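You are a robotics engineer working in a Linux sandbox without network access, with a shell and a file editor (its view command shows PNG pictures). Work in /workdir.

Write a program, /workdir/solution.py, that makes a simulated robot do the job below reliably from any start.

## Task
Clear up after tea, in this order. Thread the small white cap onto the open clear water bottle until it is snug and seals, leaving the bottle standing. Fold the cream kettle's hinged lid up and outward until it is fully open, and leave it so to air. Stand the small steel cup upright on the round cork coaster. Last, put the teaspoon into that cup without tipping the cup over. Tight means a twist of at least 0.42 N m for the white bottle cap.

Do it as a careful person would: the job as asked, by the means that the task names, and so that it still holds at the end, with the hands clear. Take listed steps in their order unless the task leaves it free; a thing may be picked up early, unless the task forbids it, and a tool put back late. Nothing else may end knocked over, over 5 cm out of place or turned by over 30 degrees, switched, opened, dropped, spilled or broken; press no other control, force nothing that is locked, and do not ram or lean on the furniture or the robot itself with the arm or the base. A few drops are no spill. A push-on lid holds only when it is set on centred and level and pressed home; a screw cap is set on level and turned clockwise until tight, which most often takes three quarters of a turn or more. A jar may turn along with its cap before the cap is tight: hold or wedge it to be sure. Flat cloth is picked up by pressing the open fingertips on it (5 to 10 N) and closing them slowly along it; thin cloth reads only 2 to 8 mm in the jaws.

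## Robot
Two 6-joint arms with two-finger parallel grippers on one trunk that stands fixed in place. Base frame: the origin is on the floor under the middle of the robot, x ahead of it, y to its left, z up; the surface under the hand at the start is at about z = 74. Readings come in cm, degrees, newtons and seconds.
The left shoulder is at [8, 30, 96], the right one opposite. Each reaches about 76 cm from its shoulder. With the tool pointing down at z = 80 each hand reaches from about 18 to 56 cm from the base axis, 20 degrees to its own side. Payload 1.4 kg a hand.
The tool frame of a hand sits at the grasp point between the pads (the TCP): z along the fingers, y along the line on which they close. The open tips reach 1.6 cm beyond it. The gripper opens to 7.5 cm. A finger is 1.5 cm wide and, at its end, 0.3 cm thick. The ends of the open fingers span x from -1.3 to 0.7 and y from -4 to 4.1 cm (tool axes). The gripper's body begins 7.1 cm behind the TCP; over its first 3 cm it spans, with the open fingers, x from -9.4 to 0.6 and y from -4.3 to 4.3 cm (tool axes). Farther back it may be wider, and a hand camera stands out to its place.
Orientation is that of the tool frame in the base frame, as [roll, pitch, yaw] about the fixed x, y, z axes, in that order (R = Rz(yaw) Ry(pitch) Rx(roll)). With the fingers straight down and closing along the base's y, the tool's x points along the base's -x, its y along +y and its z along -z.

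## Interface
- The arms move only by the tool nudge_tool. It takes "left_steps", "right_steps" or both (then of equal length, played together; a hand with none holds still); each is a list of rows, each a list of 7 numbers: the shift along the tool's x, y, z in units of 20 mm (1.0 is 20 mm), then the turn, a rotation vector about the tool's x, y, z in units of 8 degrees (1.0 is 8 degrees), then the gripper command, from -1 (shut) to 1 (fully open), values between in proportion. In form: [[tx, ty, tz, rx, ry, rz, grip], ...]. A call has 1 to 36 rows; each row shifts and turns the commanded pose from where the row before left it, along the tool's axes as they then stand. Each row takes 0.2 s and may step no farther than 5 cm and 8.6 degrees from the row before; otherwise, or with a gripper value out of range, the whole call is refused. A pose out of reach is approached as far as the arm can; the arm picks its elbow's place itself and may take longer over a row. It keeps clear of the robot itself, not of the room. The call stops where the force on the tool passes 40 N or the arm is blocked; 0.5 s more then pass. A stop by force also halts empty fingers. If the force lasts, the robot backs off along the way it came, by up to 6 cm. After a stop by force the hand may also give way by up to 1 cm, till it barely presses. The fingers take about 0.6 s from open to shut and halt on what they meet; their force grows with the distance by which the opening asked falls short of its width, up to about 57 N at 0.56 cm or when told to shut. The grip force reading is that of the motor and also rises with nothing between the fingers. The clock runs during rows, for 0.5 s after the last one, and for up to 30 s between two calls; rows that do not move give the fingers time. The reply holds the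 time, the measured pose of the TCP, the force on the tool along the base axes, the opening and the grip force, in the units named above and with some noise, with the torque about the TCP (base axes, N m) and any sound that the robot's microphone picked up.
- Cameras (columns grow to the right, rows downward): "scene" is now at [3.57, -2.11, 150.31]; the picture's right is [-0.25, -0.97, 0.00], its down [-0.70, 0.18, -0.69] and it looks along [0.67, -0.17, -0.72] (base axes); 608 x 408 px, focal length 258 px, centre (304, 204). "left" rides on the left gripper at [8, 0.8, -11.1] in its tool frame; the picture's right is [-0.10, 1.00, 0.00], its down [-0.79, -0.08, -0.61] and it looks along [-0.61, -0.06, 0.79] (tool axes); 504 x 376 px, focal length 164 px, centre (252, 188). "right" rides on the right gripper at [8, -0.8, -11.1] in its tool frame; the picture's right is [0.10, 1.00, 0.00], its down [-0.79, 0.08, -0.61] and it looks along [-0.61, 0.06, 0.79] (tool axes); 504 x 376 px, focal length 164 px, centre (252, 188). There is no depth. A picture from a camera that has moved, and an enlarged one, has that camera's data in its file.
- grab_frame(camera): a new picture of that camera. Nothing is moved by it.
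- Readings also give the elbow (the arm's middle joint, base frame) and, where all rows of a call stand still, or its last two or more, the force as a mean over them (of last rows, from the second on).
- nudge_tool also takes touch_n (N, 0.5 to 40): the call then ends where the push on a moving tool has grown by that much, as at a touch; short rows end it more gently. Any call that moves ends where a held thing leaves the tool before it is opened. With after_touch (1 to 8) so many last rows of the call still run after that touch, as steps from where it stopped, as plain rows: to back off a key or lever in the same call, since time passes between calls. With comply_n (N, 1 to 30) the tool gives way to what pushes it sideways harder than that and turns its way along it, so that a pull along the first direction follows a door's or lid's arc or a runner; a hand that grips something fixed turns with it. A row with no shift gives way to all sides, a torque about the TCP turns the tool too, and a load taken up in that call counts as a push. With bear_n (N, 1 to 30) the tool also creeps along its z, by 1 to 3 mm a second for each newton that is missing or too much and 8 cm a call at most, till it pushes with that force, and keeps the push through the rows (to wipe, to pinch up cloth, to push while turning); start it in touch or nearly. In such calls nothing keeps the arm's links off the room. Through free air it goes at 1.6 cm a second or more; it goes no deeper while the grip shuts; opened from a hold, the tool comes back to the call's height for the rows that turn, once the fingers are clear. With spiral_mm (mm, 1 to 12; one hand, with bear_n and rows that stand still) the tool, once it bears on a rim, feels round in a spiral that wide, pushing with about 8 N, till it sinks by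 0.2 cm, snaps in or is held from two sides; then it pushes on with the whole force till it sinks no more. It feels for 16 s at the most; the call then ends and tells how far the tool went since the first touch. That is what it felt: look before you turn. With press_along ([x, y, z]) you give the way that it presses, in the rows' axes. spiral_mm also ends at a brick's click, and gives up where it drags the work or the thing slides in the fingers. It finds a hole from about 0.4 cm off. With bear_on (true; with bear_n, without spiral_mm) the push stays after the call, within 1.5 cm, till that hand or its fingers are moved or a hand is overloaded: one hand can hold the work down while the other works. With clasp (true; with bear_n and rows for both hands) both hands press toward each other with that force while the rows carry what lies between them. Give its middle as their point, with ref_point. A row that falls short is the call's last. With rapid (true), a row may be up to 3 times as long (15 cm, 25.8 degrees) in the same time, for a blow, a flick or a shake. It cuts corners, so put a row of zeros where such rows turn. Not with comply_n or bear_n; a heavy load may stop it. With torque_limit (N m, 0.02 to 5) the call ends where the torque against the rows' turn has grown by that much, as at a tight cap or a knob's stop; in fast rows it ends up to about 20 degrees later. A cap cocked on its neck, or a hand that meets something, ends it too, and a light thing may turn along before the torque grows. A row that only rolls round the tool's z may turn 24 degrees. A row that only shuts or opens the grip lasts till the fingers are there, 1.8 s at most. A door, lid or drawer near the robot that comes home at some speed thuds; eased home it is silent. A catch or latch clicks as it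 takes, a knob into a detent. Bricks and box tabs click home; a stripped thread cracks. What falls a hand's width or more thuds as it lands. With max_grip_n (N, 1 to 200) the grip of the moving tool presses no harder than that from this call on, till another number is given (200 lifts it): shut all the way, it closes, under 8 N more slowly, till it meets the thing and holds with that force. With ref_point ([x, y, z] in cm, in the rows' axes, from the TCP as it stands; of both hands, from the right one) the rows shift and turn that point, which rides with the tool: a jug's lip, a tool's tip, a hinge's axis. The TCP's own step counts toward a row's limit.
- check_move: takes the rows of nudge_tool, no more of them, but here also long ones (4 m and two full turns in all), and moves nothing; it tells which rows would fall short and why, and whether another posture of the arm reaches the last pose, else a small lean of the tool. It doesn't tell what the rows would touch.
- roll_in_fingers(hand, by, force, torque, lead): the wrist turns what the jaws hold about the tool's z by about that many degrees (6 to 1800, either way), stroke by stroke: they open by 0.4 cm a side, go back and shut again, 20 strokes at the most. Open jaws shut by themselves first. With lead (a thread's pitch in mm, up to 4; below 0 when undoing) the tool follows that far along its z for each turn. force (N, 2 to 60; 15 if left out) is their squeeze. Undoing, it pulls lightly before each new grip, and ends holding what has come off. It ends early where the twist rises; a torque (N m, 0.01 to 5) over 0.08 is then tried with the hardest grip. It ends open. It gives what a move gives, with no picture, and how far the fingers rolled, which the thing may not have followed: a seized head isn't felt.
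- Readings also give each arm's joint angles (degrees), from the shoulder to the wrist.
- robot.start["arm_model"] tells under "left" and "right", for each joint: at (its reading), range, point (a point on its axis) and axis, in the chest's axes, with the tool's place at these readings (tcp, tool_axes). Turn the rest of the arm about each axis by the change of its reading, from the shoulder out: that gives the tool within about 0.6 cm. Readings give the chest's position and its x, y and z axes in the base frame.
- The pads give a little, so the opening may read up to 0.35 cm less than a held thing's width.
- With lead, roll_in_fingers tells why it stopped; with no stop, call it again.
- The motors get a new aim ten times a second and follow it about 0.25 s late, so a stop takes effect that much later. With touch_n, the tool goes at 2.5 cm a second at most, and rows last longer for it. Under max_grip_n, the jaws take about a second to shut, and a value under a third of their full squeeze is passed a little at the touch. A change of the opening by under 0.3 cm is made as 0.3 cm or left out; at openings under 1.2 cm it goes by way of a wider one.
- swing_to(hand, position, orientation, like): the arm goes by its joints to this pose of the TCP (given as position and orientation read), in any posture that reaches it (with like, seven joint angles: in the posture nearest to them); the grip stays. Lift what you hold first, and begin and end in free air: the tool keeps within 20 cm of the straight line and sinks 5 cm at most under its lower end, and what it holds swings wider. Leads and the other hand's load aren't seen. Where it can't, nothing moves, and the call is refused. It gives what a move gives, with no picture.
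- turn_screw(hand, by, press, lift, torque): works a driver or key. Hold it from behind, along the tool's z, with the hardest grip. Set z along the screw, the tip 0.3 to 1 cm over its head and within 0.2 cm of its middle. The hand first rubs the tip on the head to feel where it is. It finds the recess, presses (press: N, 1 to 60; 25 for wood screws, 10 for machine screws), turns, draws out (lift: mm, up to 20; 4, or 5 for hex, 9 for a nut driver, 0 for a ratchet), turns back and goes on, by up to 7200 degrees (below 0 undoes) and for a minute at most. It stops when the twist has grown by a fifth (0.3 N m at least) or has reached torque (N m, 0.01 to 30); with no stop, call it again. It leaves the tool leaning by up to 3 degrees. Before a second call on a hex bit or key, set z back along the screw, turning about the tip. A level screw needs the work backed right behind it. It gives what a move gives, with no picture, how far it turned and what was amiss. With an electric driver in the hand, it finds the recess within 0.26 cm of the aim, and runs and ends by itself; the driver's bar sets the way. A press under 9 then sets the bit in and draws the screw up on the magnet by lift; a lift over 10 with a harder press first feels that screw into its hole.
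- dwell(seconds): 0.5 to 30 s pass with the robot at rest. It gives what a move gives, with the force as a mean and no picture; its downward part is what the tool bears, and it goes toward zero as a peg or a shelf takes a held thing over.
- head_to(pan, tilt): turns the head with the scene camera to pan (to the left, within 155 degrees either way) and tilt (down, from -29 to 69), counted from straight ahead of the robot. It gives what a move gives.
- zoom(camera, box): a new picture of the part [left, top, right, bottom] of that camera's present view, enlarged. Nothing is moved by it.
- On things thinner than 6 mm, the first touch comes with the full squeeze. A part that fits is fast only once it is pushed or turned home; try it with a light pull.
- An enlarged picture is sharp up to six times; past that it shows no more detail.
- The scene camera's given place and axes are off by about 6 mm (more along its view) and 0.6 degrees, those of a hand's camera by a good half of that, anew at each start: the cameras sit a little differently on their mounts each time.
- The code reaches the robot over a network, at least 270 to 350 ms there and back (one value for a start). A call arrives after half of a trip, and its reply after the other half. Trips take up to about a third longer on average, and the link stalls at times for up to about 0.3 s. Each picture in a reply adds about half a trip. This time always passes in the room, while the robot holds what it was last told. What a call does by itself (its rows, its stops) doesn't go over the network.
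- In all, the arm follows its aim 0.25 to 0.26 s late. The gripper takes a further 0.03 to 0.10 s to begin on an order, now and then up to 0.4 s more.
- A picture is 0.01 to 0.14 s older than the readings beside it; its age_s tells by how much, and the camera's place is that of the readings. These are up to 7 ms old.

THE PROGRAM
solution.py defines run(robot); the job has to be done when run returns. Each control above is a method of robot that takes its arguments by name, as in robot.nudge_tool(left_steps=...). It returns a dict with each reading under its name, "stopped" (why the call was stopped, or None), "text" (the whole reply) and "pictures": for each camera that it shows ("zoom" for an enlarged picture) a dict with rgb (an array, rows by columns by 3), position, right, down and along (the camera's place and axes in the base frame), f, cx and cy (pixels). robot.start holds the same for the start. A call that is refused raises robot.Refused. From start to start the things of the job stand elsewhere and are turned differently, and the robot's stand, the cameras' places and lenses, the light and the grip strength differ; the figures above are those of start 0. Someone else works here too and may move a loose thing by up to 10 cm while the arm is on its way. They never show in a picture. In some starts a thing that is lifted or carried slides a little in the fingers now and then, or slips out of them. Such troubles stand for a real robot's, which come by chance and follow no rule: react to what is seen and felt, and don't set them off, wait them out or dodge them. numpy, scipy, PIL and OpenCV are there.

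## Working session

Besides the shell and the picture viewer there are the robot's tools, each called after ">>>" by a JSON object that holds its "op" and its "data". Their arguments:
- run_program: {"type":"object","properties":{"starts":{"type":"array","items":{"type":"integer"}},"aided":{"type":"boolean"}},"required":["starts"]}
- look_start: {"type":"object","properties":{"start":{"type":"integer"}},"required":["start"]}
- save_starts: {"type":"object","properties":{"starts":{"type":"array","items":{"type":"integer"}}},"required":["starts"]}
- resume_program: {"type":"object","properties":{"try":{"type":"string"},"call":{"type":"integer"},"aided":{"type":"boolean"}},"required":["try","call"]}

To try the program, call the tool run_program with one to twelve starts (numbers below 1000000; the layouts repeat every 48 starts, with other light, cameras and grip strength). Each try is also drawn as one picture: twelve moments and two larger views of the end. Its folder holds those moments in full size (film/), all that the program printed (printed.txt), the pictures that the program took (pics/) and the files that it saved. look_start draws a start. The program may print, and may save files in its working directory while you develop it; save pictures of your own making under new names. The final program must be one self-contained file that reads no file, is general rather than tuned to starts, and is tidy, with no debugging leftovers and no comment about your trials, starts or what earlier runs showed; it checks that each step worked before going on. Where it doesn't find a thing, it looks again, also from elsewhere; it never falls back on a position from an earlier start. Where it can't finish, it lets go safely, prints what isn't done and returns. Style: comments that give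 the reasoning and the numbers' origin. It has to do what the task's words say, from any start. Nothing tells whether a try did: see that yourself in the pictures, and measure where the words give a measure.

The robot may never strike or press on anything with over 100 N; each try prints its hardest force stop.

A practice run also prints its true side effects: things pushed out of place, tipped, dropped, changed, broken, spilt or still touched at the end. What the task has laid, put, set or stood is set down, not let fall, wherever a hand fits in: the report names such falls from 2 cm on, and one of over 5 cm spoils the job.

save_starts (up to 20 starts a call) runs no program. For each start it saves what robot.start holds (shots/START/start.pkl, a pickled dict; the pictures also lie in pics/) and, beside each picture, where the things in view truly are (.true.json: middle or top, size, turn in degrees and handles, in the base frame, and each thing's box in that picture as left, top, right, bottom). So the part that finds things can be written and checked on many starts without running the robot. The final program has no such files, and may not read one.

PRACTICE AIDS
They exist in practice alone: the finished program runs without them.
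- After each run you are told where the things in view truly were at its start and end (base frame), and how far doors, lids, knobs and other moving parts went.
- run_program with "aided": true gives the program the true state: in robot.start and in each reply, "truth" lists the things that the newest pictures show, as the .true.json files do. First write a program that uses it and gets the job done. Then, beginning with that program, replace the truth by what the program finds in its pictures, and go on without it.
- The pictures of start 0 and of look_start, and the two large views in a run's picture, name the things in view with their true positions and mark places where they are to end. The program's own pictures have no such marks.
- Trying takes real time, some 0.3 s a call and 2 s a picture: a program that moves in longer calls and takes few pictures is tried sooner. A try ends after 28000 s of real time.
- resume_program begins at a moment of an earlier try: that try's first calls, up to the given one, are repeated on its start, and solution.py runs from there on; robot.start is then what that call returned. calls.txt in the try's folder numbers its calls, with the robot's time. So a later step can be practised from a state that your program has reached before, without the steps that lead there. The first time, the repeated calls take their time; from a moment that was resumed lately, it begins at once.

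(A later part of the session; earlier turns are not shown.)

```bash
cd /workdir && ls && wc -l dev/src/*.py && cat dev/build.sh
```

```text
__pycache__
dev
pics
runs
shots
solution.py
start0
   15 dev/src/00_head.py
  125 dev/src/10_geometry.py
   89 dev/src/20_arm.py
  155 dev/src/30_view.py
  178 dev/src/40_things.py
  291 dev/src/50_hand.py
  117 dev/src/60_rig.py
   82 dev/src/65_find.py
  108 dev/src/68_carry.py
  181 dev/src/70_bottle.py
  160 dev/src/75_kettle.py
   93 dev/src/80_cup.py
   65 dev/src/85_run.py
   52 dev/src/90_debug.py
 1711 total
#!/bin/bash
# build.sh final | build.sh extra.py...
cd /workdir
if [ "$1" = final ]; then cat dev/src/[0-8]*.py | grep -v '^ *log(' | grep -v '# dev$' > solution.py; else cat dev/src/*.py "$@" > solution.py; fi
python3 -m py_compile solution.py && wc -l solution.py
```

```bash
cd /workdir && cat dev/src/00_head.py dev/src/10_geometry.py dev/src/20_arm.py dev/src/30_view.py
```

```text
"""Clear up after tea: cap the bottle, open the kettle, cup on coaster, spoon in cup.

Lengths are in cm in the base frame; angles are in degrees unless a line says otherwise.
"""
from collections import namedtuple
from contextlib import suppress
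from functools import cached_property

import cv2
import numpy as np
from scipy.optimize import least_squares
from scipy.sparse.csgraph import dijkstra
from scipy.spatial.distance import cdist
from scipy.spatial.transform import Rotation


# ---------------------------------------------------------------------------- geometry

TABLE = 74.0
UP = np.array([0.0, 0.0, 1.0])
SIDE = {"left": 1.0, "right": -1.0}
OTHER = {"left": "right", "right": "left"}


def about(axis, angle):
    """Rotation matrices about coordinate axis 0, 1 or 2; angle may be an array."""
    angle = np.radians(angle)
    i, j = (axis + 1) % 3, (axis + 2) % 3
    R = np.zeros(np.shape(angle) + (3, 3))
    R[..., axis, axis] = 1
    R[..., i, i] = R[..., j, j] = np.cos(angle)
    R[..., j, i] = np.sin(angle)
    R[..., i, j] = -np.sin(angle)
    return R


def turned(vector):
    """Rotation matrix of a rotation vector."""
    return Rotation.from_rotvec(vector, degrees=True).as_matrix()


def turn_of(R):
    """Rotation vector of a rotation matrix."""
    return Rotation.from_matrix(R).as_rotvec(degrees=True)


def aim(heading, lean=0.0, bank=0.0):
    """Tool axes with the fingers down, tipped toward `heading` by `lean` and sideways by `bank`.

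    Without bank the jaws close along a level line, across the heading.
    """
    return about(2, heading) @ about(0, bank) @ about(1, 180 - np.asarray(lean, float))


def level(heading):
    """Level unit vectors that point along the headings."""
    return about(2, heading)[..., 0]


def bearing(vector):
    return np.degrees(np.arctan2(vector[..., 1], vector[..., 0]))


def heading_of(R):
    """The heading of tool axes, whatever their lean."""
    return wrap(bearing(R[..., 1]) - 90)


def wrap(angle):
    return (angle + 180) % 360 - 180


def ramp(value, zero, one):
    """0 at `zero`, 1 at `one`, straight in between."""
    return np.clip((value - zero) / (one - zero), 0, 1)


def grid(*values):
    """All combinations of the values, as one flat array for each."""
    return [v.ravel().astype(float) for v in np.meshgrid(*values, indexing="ij")]


class Pose:
    """A frame (or an array of frames): origin p and axes R."""

    def __init__(self, p, R):
        self.p, self.R = np.asarray(p, float), np.asarray(R, float)

    def __matmul__(self, other):
        return Pose(self.at(other.p), self.R @ other.R)

    def __getitem__(self, index):
        return Pose(np.broadcast_to(self.p, self.R.shape[:-1])[index], self.R[index])

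    def at(self, local):
        """Where a point given in this frame lies."""
        return self.p + (self.R @ np.asarray(local, float)[..., None])[..., 0]

    def inverse(self):
        back = np.swapaxes(self.R, -1, -2)
        return Pose(-(back @ self.p[..., None])[..., 0], back)

    def shifted(self, by):
        return Pose(self.p + by, self.R)

    def corrected(self, error):
        """Shifted by error[:3] and turned about its origin by the rotation vector error[3:]."""
        return Pose(self.p + error[:3], turned(error[3:]) @ self.R)

    def error_to(self, other):
        return np.r_[other.p - self.p, turn_of(other.R @ self.R.T)]

    def distance(self, other, per_degree=0.1):
        error = self.error_to(other)
        return max(np.linalg.norm(error[:3]), per_degree * np.linalg.norm(error[3:]))

    def swung(self, pivot, R):
        """Turned by R about the point `pivot`."""
        return Pose(pivot + (R @ (self.p - pivot)[..., None])[..., 0], R @ self.R)


def placing(local, point, R):
    """The pose with axes R that puts its own point `local` on `point`."""
    return Pose(point - R @ np.asarray(local, float), R)


def between_poses(poses, step, turn):
    """The poses with as many more between them as keep each step within `step` cm and `turn` degrees."""
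    path = [poses[0]]
    for here, there in zip(poses, poses[1:]):
        count = max(1, int(np.ceil(here.distance(there, step / turn) / step)))
        path += [here.corrected(here.error_to(there) * k / count) for k in range(1, count + 1)]
    return path


def on_table(camera, rays):
    """Where rays, given in a camera's axes, meet the table."""
    rays = rays @ camera.R.T
    return camera.p + rays * (TABLE - camera.p[2]) / np.minimum(rays[..., 2:], -1e-3)


# ---------------------------------------------------------------------------- arm model

# Link lengths and joint ranges as in robot.start["arm_model"]. The joints used here are heading,
# shoulder, elbow, wrist pitch, wrist yaw (0 is straight) and roll.
ARM_BASE = {hand: np.array([6.0, 30.0 * side, 96.0]) for hand, side in SIDE.items()}
SHOULDER, UPPER_ARM, WRIST = 2.0, 26.4, 7.4
FOREARM = np.array([-6.0, 0.0, 24.5])
HAND = np.array([4.4, 0.0, 16.6])
ELBOW_STRAIGHT = np.degrees(np.arctan2(-FOREARM[0], FOREARM[2]))
JOINT_LOW = np.array([-140, -88, ELBOW_STRAIGHT + 8, -88, -88, -118])  # a straight arm is slow to come to rest
JOINT_HIGH = np.array([140, 118, 175, 88, 88, 118])
OPEN = 7.5


def links(hand, q):
    """Shoulder, elbow, wrist pitch point, wrist yaw frame and tool frame at the joint angles q."""
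    q = np.asarray(q, float)
    plane = about(2, q[..., 0])
    shoulder = ARM_BASE[hand] + SHOULDER * plane[..., 0]
    elbow = shoulder + UPPER_ARM * (plane @ about(1, q[..., 1]))[..., 2]
    wrist = elbow + plane @ about(1, q[..., 1] + q[..., 2]) @ FOREARM
    R = plane @ about(1, q[..., 1] + q[..., 2] + q[..., 3])
    yaw = Pose(wrist + WRIST * R[..., 2], R)
    R = R @ about(0, q[..., 4]) @ about(2, q[..., 5])
    return shoulder, elbow, wrist, yaw, Pose(yaw.p + R @ HAND, R)


def forward(hand, q):
    return links(hand, q)[-1]


def inverse(hand, tool):
    """Joint angles (elbow up) for tool poses. Out of reach, the elbow angle leaves its range."""
    centre = tool.p - tool.R @ HAND - ARM_BASE[hand]
    heading = bearing(centre)
    M = about(2, -heading) @ tool.R
    pitch = np.arctan2(M[..., 0, 2], M[..., 2, 2]) % (2 * np.pi)
    out = np.hypot(centre[..., 0], centre[..., 1]) - SHOULDER - WRIST * np.sin(pitch)
    up = centre[..., 2] - WRIST * np.cos(pitch)
    fore = np.linalg.norm(FOREARM)
    cosine = (out ** 2 + up ** 2 - UPPER_ARM ** 2 - fore ** 2) / (2 * UPPER_ARM * fore)
    bend = np.sign(1 - cosine) * np.arccos(np.clip(1 - np.abs(1 - cosine), -1, 1))
    shoulder = np.degrees(np.arctan2(out, up) - np.arctan2(fore * np.sin(bend), UPPER_ARM + fore * np.cos(bend)))
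    elbow = np.degrees(bend) + ELBOW_STRAIGHT
    return np.stack([heading, shoulder, elbow, np.degrees(pitch) - shoulder - elbow,
                     -np.degrees(np.arcsin(np.clip(M[..., 1, 2], -1, 1))),
                     np.degrees(np.arctan2(M[..., 1, 0], M[..., 1, 1]))], -1)


def slack(q):
    """Degrees left to the nearest end of a joint's range."""
    return np.minimum(q - JOINT_LOW, JOINT_HIGH - q).min(-1)


# The hand as balls (x, y, z, radius in tool axes), from the given outline and from side views.
# A finger's y counts outward from its pad.
FINGER_BALLS = np.array([[-0.3, 0.2, 0.9, 0.7], [-0.5, 0.5, -0.6, 1.0], [-1.2, 0.9, -2.4, 1.5],
                         [-2.3, 1.4, -4.8, 2.2], [-1.6, 1.6, -7.8, 2.2], [-6.4, 1.2, -8.4, 2.4]])
FINGER_COUNT = 8  # the first so many of an arm's balls are the fingers proper
PALM_BALLS = np.array([[-2.2, 0, -9.0, 3.0], [-6.6, 0, -9.0, 3.0], [-4.4, 0, -12.5, 3.3], [-4.4, 0, -16.6, 3.5],
                       [1.0, 0, -12.5, 1.3], [3.5, 0, -12.3, 1.3], [6.0, 0, -12.1, 1.3], [8.6, 0, -11.9, 2.1]])


def arm_balls(hand, q, gap, load=None):
    """Middles and radii of balls that cover an arm; `load` adds balls that ride with the tool."""
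    shoulder, elbow, wrist, yaw, tool = links(hand, q)
    finger = FINGER_BALLS + [0, gap / 2, 0, 0]
    fingers = np.stack([finger, finger * [1, -1, 1, 1]], 1).reshape(-1, 4)
    riding = np.vstack([fingers, PALM_BALLS] + ([] if load is None else [load]))
    along = [wrist + (elbow - wrist) * t for t in (0, 0.2, 0.4, 0.6, 0.8, 1)]
    along += [elbow + (shoulder - elbow) * t for t in (0.25, 0.5, 0.75, 1)]
    along += [yaw.at([-6.3, 0, 0]), yaw.at([-5.5, 0, -4.0])]  # the wrist yaw motor
    radii = [4.3, 4, 4, 4, 4.5, 5.5, 4.5, 4.5, 4.5, 5.5, 4.0, 3.5]
    middles = tool.p[..., None, :] + riding[:, :3] @ np.swapaxes(tool.R, -1, -2)
    return np.concatenate([middles, np.stack(along, -2)], -2), np.r_[riding[:, 3], radii]


def gap_to_posts(points, posts):
    """Distance from each point to the nearest of some upright cylinders (x, y, radius, top)."""
    x, y, radius, top = np.transpose(posts)
    aside = np.hypot(points[..., :1] - x, points[..., 1:2] - y) - radius
    above = points[..., 2:] - top
    return (np.hypot(np.maximum(aside, 0), np.maximum(above, 0)) + np.minimum(np.maximum(aside, above), 0)).min(-1)


def gap_to_balls(points, middles, radii):
    """Distance from each point to an arm, less 1 cm: the robot refuses to come very near itself."""
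    return (cdist(points.reshape(-1, 3), middles) - radii).min(-1).reshape(points.shape[:-1]) - 1.0

# ---------------------------------------------------------------------------- pictures

# What a hand covers in a picture (tool axes; a finger's y counts outward from its pad).
FINGER_OUTLINE = np.array([[0.5, -0.15, 1.9], [0.5, 0.55, 1.9], [-1.2, -0.15, 1.6], [-5.5, -0.15, -5.0],
                           [0.7, -0.15, -7.0], [0.7, 3.4, -6.5], [0.7, 3.4, -8.5]])
PALM_OUTLINE = np.array([[x, y, z] for x in (0.7, -9.6) for y in (-6.0, 6.0) for z in (-6.9, -14.0)])


class View:
    """A picture with its camera pose (axes: right, down, along)."""

    def __init__(self, picture):
        self.rgb = np.asarray(picture["rgb"])
        self.f = picture["f"]
        self.centre = np.array([picture["cx"], picture["cy"]])
        axes = np.column_stack([picture["right"], picture["down"], picture["along"]])
        self.given = self.pose = Pose(picture["position"], Rotation.from_matrix(axes).as_matrix())
        self.size = np.array(self.rgb.shape[1::-1])
        self.seen = np.ones(self.rgb.shape[:2], np.float32)  # 0 where the robot is in the way
        # Ratios of the colours don't change in shadow; the 6 tames the grain in dark places.
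        log = np.log(cv2.GaussianBlur(self.rgb.astype(np.float32), (0, 0), 0.7) + 6)
        self.tint = np.dstack([log[..., 0] - log[..., 1], log[..., 1] - log[..., 2], log[..., 1]])
        self.pale = log[..., 2] - log[..., 0]  # every thing of the job is less red than the wood
        reddish = self.tint[(self.tint[..., 0] > 0.6) & (self.tint[..., 2] > 2.8)]
        self.wood_seen = len(reddish) > 5000
        self.wood_tint = np.median(reddish, 0) if self.wood_seen else np.array([0.85, 0.6, 3.7], np.float32)

    def project(self, points, pose=None):
        pose = pose or self.pose
        local = (np.asarray(points) - pose.p) @ pose.R
        pixels = self.centre + self.f * local[..., :2] / np.maximum(local[..., 2:], 0.5)
        return np.where(local[..., 2:] > 0.5, pixels, -1e4)

    def hide_balls(self, middles, radii):
        depth = (middles - self.pose.p) @ self.pose.R[:, 2]
        for pixel, radius, away in zip(self.project(middles), radii, depth):
            if away > 2 * radius and np.abs(pixel).max() < 5000:
                cv2.circle(self.seen, tuple(int(v) for v in pixel), int(1.15 * self.f * radius / away), 0, -1)

    def hide_hull(self, points):
        pixels = self.project(points)
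        pixels = pixels[np.abs(pixels).max(1) < 9000]
        if len(pixels) > 2:
            cv2.fillConvexPoly(self.seen, cv2.convexHull(pixels.astype(np.int32)), 0)

    def hide_hand(self, tool, gap):
        finger = FINGER_OUTLINE + [0, gap / 2, 0]
        for corners in (finger, finger * [1, -1, 1], PALM_OUTLINE):
            self.hide_hull(tool.at(corners))

    def edge_strength(self, pixels, any_edge):
        """How much the picture changes along rows of pixels that lead out of a thing.

        Before the table, only a change toward red counts, which leaves out shadows and glints. With
        `any_edge`, for other backgrounds, each change does, and a strong one little more than a weak one.
        """
        window = np.r_[np.ones(3), 0, -np.ones(3)][None] / 3
        paler, lighter = (cv2.filter2D(sample(image, pixels), -1, window, borderType=cv2.BORDER_REPLICATE)
                          for image in (self.pale, self.tint[..., 2]))
        return 0.4 * np.sqrt(np.hypot(paler, 0.6 * lighter)) if any_edge else paler

    @cached_property
    def colours(self):
        """How well each pixel fits each material, 0 to 1.

        Red, yellow and light are counted from the table's own colour, which takes out the camera's
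        cast. Typical values: cork -0.5, -0.1, 0.8; cream -0.6, -0.3, 0.9; steel -0.7, -0.45, 0.1;
        lid -0.8, -0.5, 0.4; bottle -0.8, -0.55, 1.1; cap -0.8, -0.55, 1.7.
        """
        red, yellow, light = np.moveaxis(self.tint - self.wood_tint, -1, 0)
        wood = ramp(red, -0.45, -0.22)
        grey = ramp(red, -0.4, -0.6) * ramp(yellow, -0.22, -0.38)
        cream = ramp(red, -0.35, -0.5) * ramp(yellow, -0.52, -0.43) * ramp(light, 0.0, 0.4)
        return {"wood": wood, "other": 1 - wood, "grey": grey, "cream": cream, "lid": (1 - wood) * (1 - cream),
                "cork": ramp(red, -0.22, -0.36) * ramp(red, -0.75, -0.62) * ramp(yellow, -0.38, -0.24),
                "dark": grey * ramp(light, 1.3, 0.8),
                "clear": grey * ramp(yellow, -0.35, -0.47) * ramp(light, 0.2, 0.6),
                "white": grey * ramp(light, 0.9, 1.4)}


def sample(image, pixels):
    """The image's values at the pixels (any shape of array), 0 outside it."""
    flat = np.asarray(pixels, np.float32).reshape(-1, 2) - 0.5
    rows = np.pad(flat, ((0, -len(flat) % 512), (0, 0))).reshape(-1, 512, 2)
    values = cv2.remap(np.asarray(image, np.float32), rows, None, cv2.INTER_LINEAR)
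    return values.ravel()[:len(flat)].reshape(np.shape(pixels)[:-1])


def blur(image, sigma):
    return cv2.GaussianBlur(image, (0, 0), sigma)


# The table top as a chart of 2.5 mm cells.
CELL = 0.25
CHART = np.stack(np.meshgrid(np.arange(12, 92, CELL), np.arange(-60, 60, CELL), [TABLE], indexing="ij"), -1)[:, :, 0]


def grain(view, pose=None):
    """The wood grain that a view shows, laid on the chart, and the cells where it shows it."""
    pixels = view.project(CHART, pose)
    bare = cv2.erode((view.colours["wood"] * view.seen > 0.5).astype(np.uint8), np.ones((3, 3), np.uint8))
    shown = (sample(bare, pixels) > 0.99).astype(np.float32)
    light = sample(np.log(view.rgb[..., :2].sum(-1, dtype=np.float32) + 10), pixels)

    def mean(values, sigma):
        return blur(values * shown, sigma) / (blur(shown, sigma) + 1e-4)

    streaks = (mean(light, 0.8) - mean(light, 3.5)) * shown
    return np.clip(streaks / (np.sqrt(mean(streaks ** 2, 6)) + 2e-3), -2.5, 2.5), shown


def match_grain(chart, view, pose, half, reach):
    """Rays of a view's camera and the table points that they show, found by correlating patches of grain."""
    known, known_shown = chart
    streaks, shown = grain(view, pose)
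    box = (2 * half + 1,) * 2
    usable = (cv2.blur(shown, box) > 0.8) & (cv2.blur(known_shown, box) > 0.6)
    edge = half + reach
    rays, points = [], []
    for i, j in np.argwhere(usable[edge:-edge:10, edge:-edge:10]) * 10 + edge:
        fit = cv2.matchTemplate(known[i - edge:i + edge + 1, j - edge:j + edge + 1],
                                streaks[i - half:i + half + 1, j - half:j + half + 1], cv2.TM_CCORR_NORMED)
        a, b = np.unravel_index(fit.argmax(), fit.shape)
        if min(a, b) > 0 and max(a, b) < 2 * reach and fit[a, b] > 0.4:
            tops = [0.5 * (v[0] - v[2]) / min(v[0] - 2 * v[1] + v[2], -1e-6)
                    for v in (fit[a - 1:a + 2, b], fit[a, b - 1:b + 2])]
            rays.append((CHART[i, j] - pose.p) @ pose.R)
            points.append(CHART[i, j] + CELL * np.array([a - reach + tops[0], b - reach + tops[1], 0]))
    return np.reshape(rays, (-1, 3)), np.reshape(points, (-1, 3))


def register(chart, view, rough):
    """A camera's true pose from the grain, with the matches that agree; None if too few do.

    `rough` is for a pose that may be off by several degrees, which is up to 6 cm on the table.
    """
    rounds = [(14, 26, (2.0, 1.0, 0.5))] * rough + [(14, 8, (0.5, 0.2)), (12, 3, (0.1,))]
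    spread = np.array([2, 2, 2, 6, 6, 6]) * (1.0 if rough else 0.25)
    error = np.zeros(6)
    for half, reach, scales in rounds:
        rays, points = match_grain(chart, view, view.pose.corrected(error), half, reach)
        if len(rays) < 25:
            return None

        def misses(e):
            return (on_table(view.pose.corrected(e), rays) - points)[:, :2]

        for scale in scales:
            error = least_squares(lambda e: np.r_[misses(e).ravel(), scale * e / spread], error,
                                  loss="cauchy", f_scale=scale).x
    good = np.linalg.norm(misses(error), axis=1) < 0.15
    if good.sum() < 25 or good.mean() < 0.5:
        return None
    return view.pose.corrected(error), rays[good], points[good]
```

```bash
cd /workdir && cat dev/src/40_things.py
```

```text
# ---------------------------------------------------------------------------- things

def ring(radius, z, x=0.0, length=None):
    """Points round a level circle, or round an ellipse with the half `length` along x."""
    return level(np.arange(0, 360, 7.5)) * [length or radius, radius, 0] + [x, 0, z]


def lathe(*profile):
    return np.vstack([ring(radius, z) for radius, z in profile])


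def mirrored(*points):
    return np.vstack([points, np.array(points) * [1, -1, 1]])


class Shape:
    """A thing's look in its own frame (origin under its middle, x along its heading).

    Its outline is that of convex `pieces`; `posts` (x, radius, height) cover it as an obstacle.
    It is searched for by the `colour` that lies `inset` inside the outline of its `mark`.
    """

    def __init__(self, colour, pieces, posts, mark=None, inset=0.5, is_round=True, any_edge=False):
        self.colour, self.pieces, self.posts = colour, pieces, posts
        self.mark, self.inset, self.is_round, self.any_edge = mark or pieces, inset, is_round, any_edge


# All sizes were measured in calibrated close-ups.
BOTTLE_HEIGHT, CAP_HEIGHT, CUP_HEIGHT, CUP_RADIUS, COASTER_HEIGHT = 17.9, 1.7, 5.2, 3.9, 0.6
NECK = lathe((2.0, 15.2), (1.95, BOTTLE_HEIGHT))
BOTTLE = Shape("clear", [lathe((3.15, 0), (3.47, 0.8), (3.52, 12.8), (3.24, 14.0), (2.64, 15.2)), NECK],
               [(0, 3.45, 14.5), (0, 2.2, BOTTLE_HEIGHT + 0.4)])
CAP = Shape("white", [lathe((2.18, 0), (2.18, CAP_HEIGHT))], [(0, 2.2, CAP_HEIGHT)])
COASTER = Shape("cork", [lathe((5.0, 0), (5.0, COASTER_HEIGHT))], [(0, 5.0, COASTER_HEIGHT)])
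# The cup's outer wall mirrors what it stands on, so only its rim and inside show.
CUP = Shape("grey", [ring(CUP_RADIUS, CUP_HEIGHT)], [(0, CUP_RADIUS, CUP_HEIGHT)])
SPOON = Shape("other", [mirrored([-7, 0.3, 0.3], [-6.6, 0.47, 0.3], [-4, 0.42, 0.6]),
                        mirrored([-4, 0.42, 0.6], [2.4, 0.22, 1.2]), ring(1.45, 1.2, 4.65, 2.35)],
              [(-5.5, 1.5, 0.8), (-2.5, 1.5, 1.2), (0.5, 1.5, 1.4), (4.6, 2.4, 1.4)], inset=0.25, is_round=False)
# The kettle heads from its spout to its handle, which is a tube round the given (x, z). Its outline
# runs along its black foot, not the table. Once open, the lid stands before the handle.
KNOB, HINGE = np.array([-1.25, 0, 22.3]), np.array([6.25, 0, 19.9])
HANDLE = np.vstack([lathe((0.4, -1.1), (0.9, -0.7), (1.18, 0), (0.9, 0.7), (0.4, 1.1)) + [x, 0, z]
                    for x, z in ((6.5, 18.5), (9.9, 18.5), (11.7, 17.4), (12.4, 15), (12.6, 7), (11.5, 5.3), (8, 4.4))])
KETTLE = Shape("lid", [lathe((8.0, 1.65), (7.95, 3.0), (6.0, 20.2)), HANDLE],
               [(0, 8.0, 6), (0, 7.5, 13), (0, 6.7, 21), (-6.3, 2.4, 20), (KNOB[0], 1.4, 23.1), (10, 4.0, 20)],
               mark=[ring(6.0, 20.0), mirrored([-8.2, 0.5, 19.6], [-4.5, 3.9, 19.6]), HANDLE[HANDLE[:, 2] > 16]],
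               is_round=False, any_edge=True)
OPEN_KETTLE = Shape("lid", KETTLE.pieces[:1], KETTLE.posts + [(6.0, 6.0, 31.5)], any_edge=True)

SHAPES = {"kettle": KETTLE, "bottle": BOTTLE, "coaster": COASTER, "cup": CUP, "spoon": SPOON, "cap": CAP}

# The ways in which a thing on the table can be off, each scaled by how far it may be.
ON_TABLE = np.diag([3.0, 3.0, 0, 0, 0, 20.0])


def hulls(view, pieces):
    return [piece[cv2.convexHull(view.project(piece).astype(np.float32), returnPoints=False).ravel()]
            for piece in pieces]


def outline(view, pieces, spacing):
    """Points along the outline that the view has of convex pieces, and the outward normals there."""
    rims = hulls(view, pieces)
    points, normals = [], []
    for rim in rims:
        edges = np.roll(rim, -1, 0) - rim
        across = np.cross(edges, rim - view.pose.p)
        run = np.r_[0, np.cumsum(np.linalg.norm(across, axis=1) / np.linalg.norm(rim - view.pose.p, axis=1))]
        at = np.arange(spacing / 2, run[-1], spacing)
        k = np.searchsorted(run, at) - 1
        along = rim[k] + edges[k] * ((at - run[k]) / np.diff(run)[k])[:, None]
        outward = across[k] / np.linalg.norm(across[k], axis=1, keepdims=True)
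        free = np.ones(len(at), bool)
        for other in rims:
            if other is not rim:
                walls = np.cross(np.roll(other, -1, 0) - other, other - view.pose.p)
                free &= ((along + 0.1 * outward - view.pose.p) @ walls.T > 0).any(1)
        points.append(along[free])
        normals.append(outward[free])
    return np.vstack(points), np.vstack(normals)


class Thing:
    """A shape at a pose. A picture has `shown` a share of its outline, and confirmed the share `fit` of that."""

    def __init__(self, shape, pose, fit=0.0, shown=0.0):
        self.shape, self.pose, self.fit, self.shown = shape, pose, fit, shown

    @property
    def p(self):
        return self.pose.p

    @property
    def is_there(self):
        return self.fit > 0.6 and self.shown > 0.25

    @property
    def is_gone(self):
        """Its place is in plain view, and it isn't there."""
        return self.shown > 0.4 and not self.is_there

    def pieces(self):
        return [self.pose.at(piece) for piece in self.shape.pieces]

    def points(self):
        return np.vstack(self.pieces())

    def posts(self):
        tops = [(self.pose.at([x, 0, height]), radius) for x, radius, height in self.shape.posts]
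        return [(x, y, radius, top) for (x, y, top), radius in tops]

    def hide(self, view):
        """Masks it in a view, so that it isn't taken for the edge of something else."""
        for x, y, radius, top in self.posts():
            view.hide_hull(lathe((radius, self.p[2]), (radius, top)) + [x, y, 0])

    def edges(self, view, reach, any_edge):
        """The outline's visible points and normals, and how far outward the picture has its edge there."""
        points, normals = outline(view, self.pieces(), 0.25)
        steps = np.linspace(-1.5, 1.5, 37) * reach
        pixels = view.project(points[:, None] + steps[:, None] * normals[:, None])
        seen = sample(view.seen, pixels) > 0.99
        drop = view.edge_strength(pixels, any_edge) * cv2.erode(seen.astype(np.uint8), np.ones((1, 7), np.uint8))
        best = (drop * np.exp(-0.25 * (steps / reach) ** 2)).argmax(1)
        near = np.maximum(drop, 0) ** 2 * (np.abs(np.arange(37) - best[:, None]) <= 3)
        offset = near @ steps / (near.sum(1) + 1e-9)
        shown = seen[:, 14:23].all(1)
        return points[shown], normals[shown], np.where(drop.max(1) > 0.12, offset, 9.0)[shown], shown.mean()

    def fitted(self, view, ways=ON_TABLE, reach=1.0, any_edge=False):
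        """The thing moved along `ways` till its outline lies on edges of the view, sought within about `reach`."""
        thing, amounts = self, np.zeros(len(ways))
        for reach in np.maximum(reach * np.array([1, 1, 0.6, 0.4, 0.25, 0.25]), 0.25):
            points, normals, offsets, shown = thing.edges(view, reach, any_edge or self.shape.any_edge)
            slopes = np.hstack([normals, np.radians(np.cross(points - thing.p, normals))]) @ ways.T
            change = np.zeros(len(ways))
            for scale in reach * np.array([1.5, 0.8, 0.4, 0.25, 0.25]):
                weights = (offsets < 9) / (1 + ((offsets - slopes @ change) / scale) ** 2) ** 2 / 0.15 ** 2
                change = np.linalg.solve(slopes.T * weights @ slopes + np.eye(len(ways)),
                                         slopes.T * weights @ offsets - amounts)
            amounts += change
            agree = np.abs(offsets - slopes @ change) < 0.15
            thing = Thing(self.shape, self.pose.corrected(amounts @ ways), agree.sum() / max(len(agree), 20), shown)
        return thing


def scan(view, shape, spots, count=3):
    """The likeliest few places for a shape among the spots: its colour inside its outline, none outside."""
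    colour = view.colours[shape.colour]
    spots = spots[(np.abs(view.project(spots) / view.size - 0.5) < 0.6).all(1)]
    spots = spots[(spots - view.pose.p + 24 * UP * (shape is KETTLE)) @ view.pose.R[:, 2] > 8]
    if not len(spots):
        return []
    middle = spots.mean(0)
    facing = bearing(middle - view.pose.p)
    points, normals = outline(view, [Pose(middle, about(2, facing)).at(piece) for piece in shape.mark], 0.8)
    inner, outer = ((points + way * normals - middle) @ about(2, facing) for way in (-shape.inset, 0.6))
    core = view.project(spots + inner[:, 2].mean() * UP)
    spots = spots[sample(colour, core) + 1 - sample(view.seen, core) > 0.3]
    turns = [0] if shape.is_round else np.arange(0, 360, 6.0)
    scores = np.zeros((len(turns), len(spots)))
    for k, turn in enumerate(turns if len(spots) else []):
        poses = Pose(spots[:, None], about(2, bearing(spots - view.pose.p) + turn)[:, None])
        inside, outside = view.project(poses.at(inner)), view.project(poses.at(outer))
        seen = sample(view.seen, inside) * sample(view.seen, outside)
        contrast = sample(colour, inside) - sample(colour, outside)
        scores[k] = (contrast * seen).sum(1) / np.maximum(seen.sum(1), 0.7 * len(inner))
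    best = []
    while len(best) < count and scores.size and scores.max() > 0.15:
        k, n = np.unravel_index(scores.argmax(), scores.shape)
        heading = bearing(spots[n] - view.pose.p) + turns[k]
        best.append(Thing(shape, Pose(spots[n], about(2, heading)), scores[k, n]))
        scores[:, np.linalg.norm(spots - spots[n], axis=1) < 3] = 0
    return best
```

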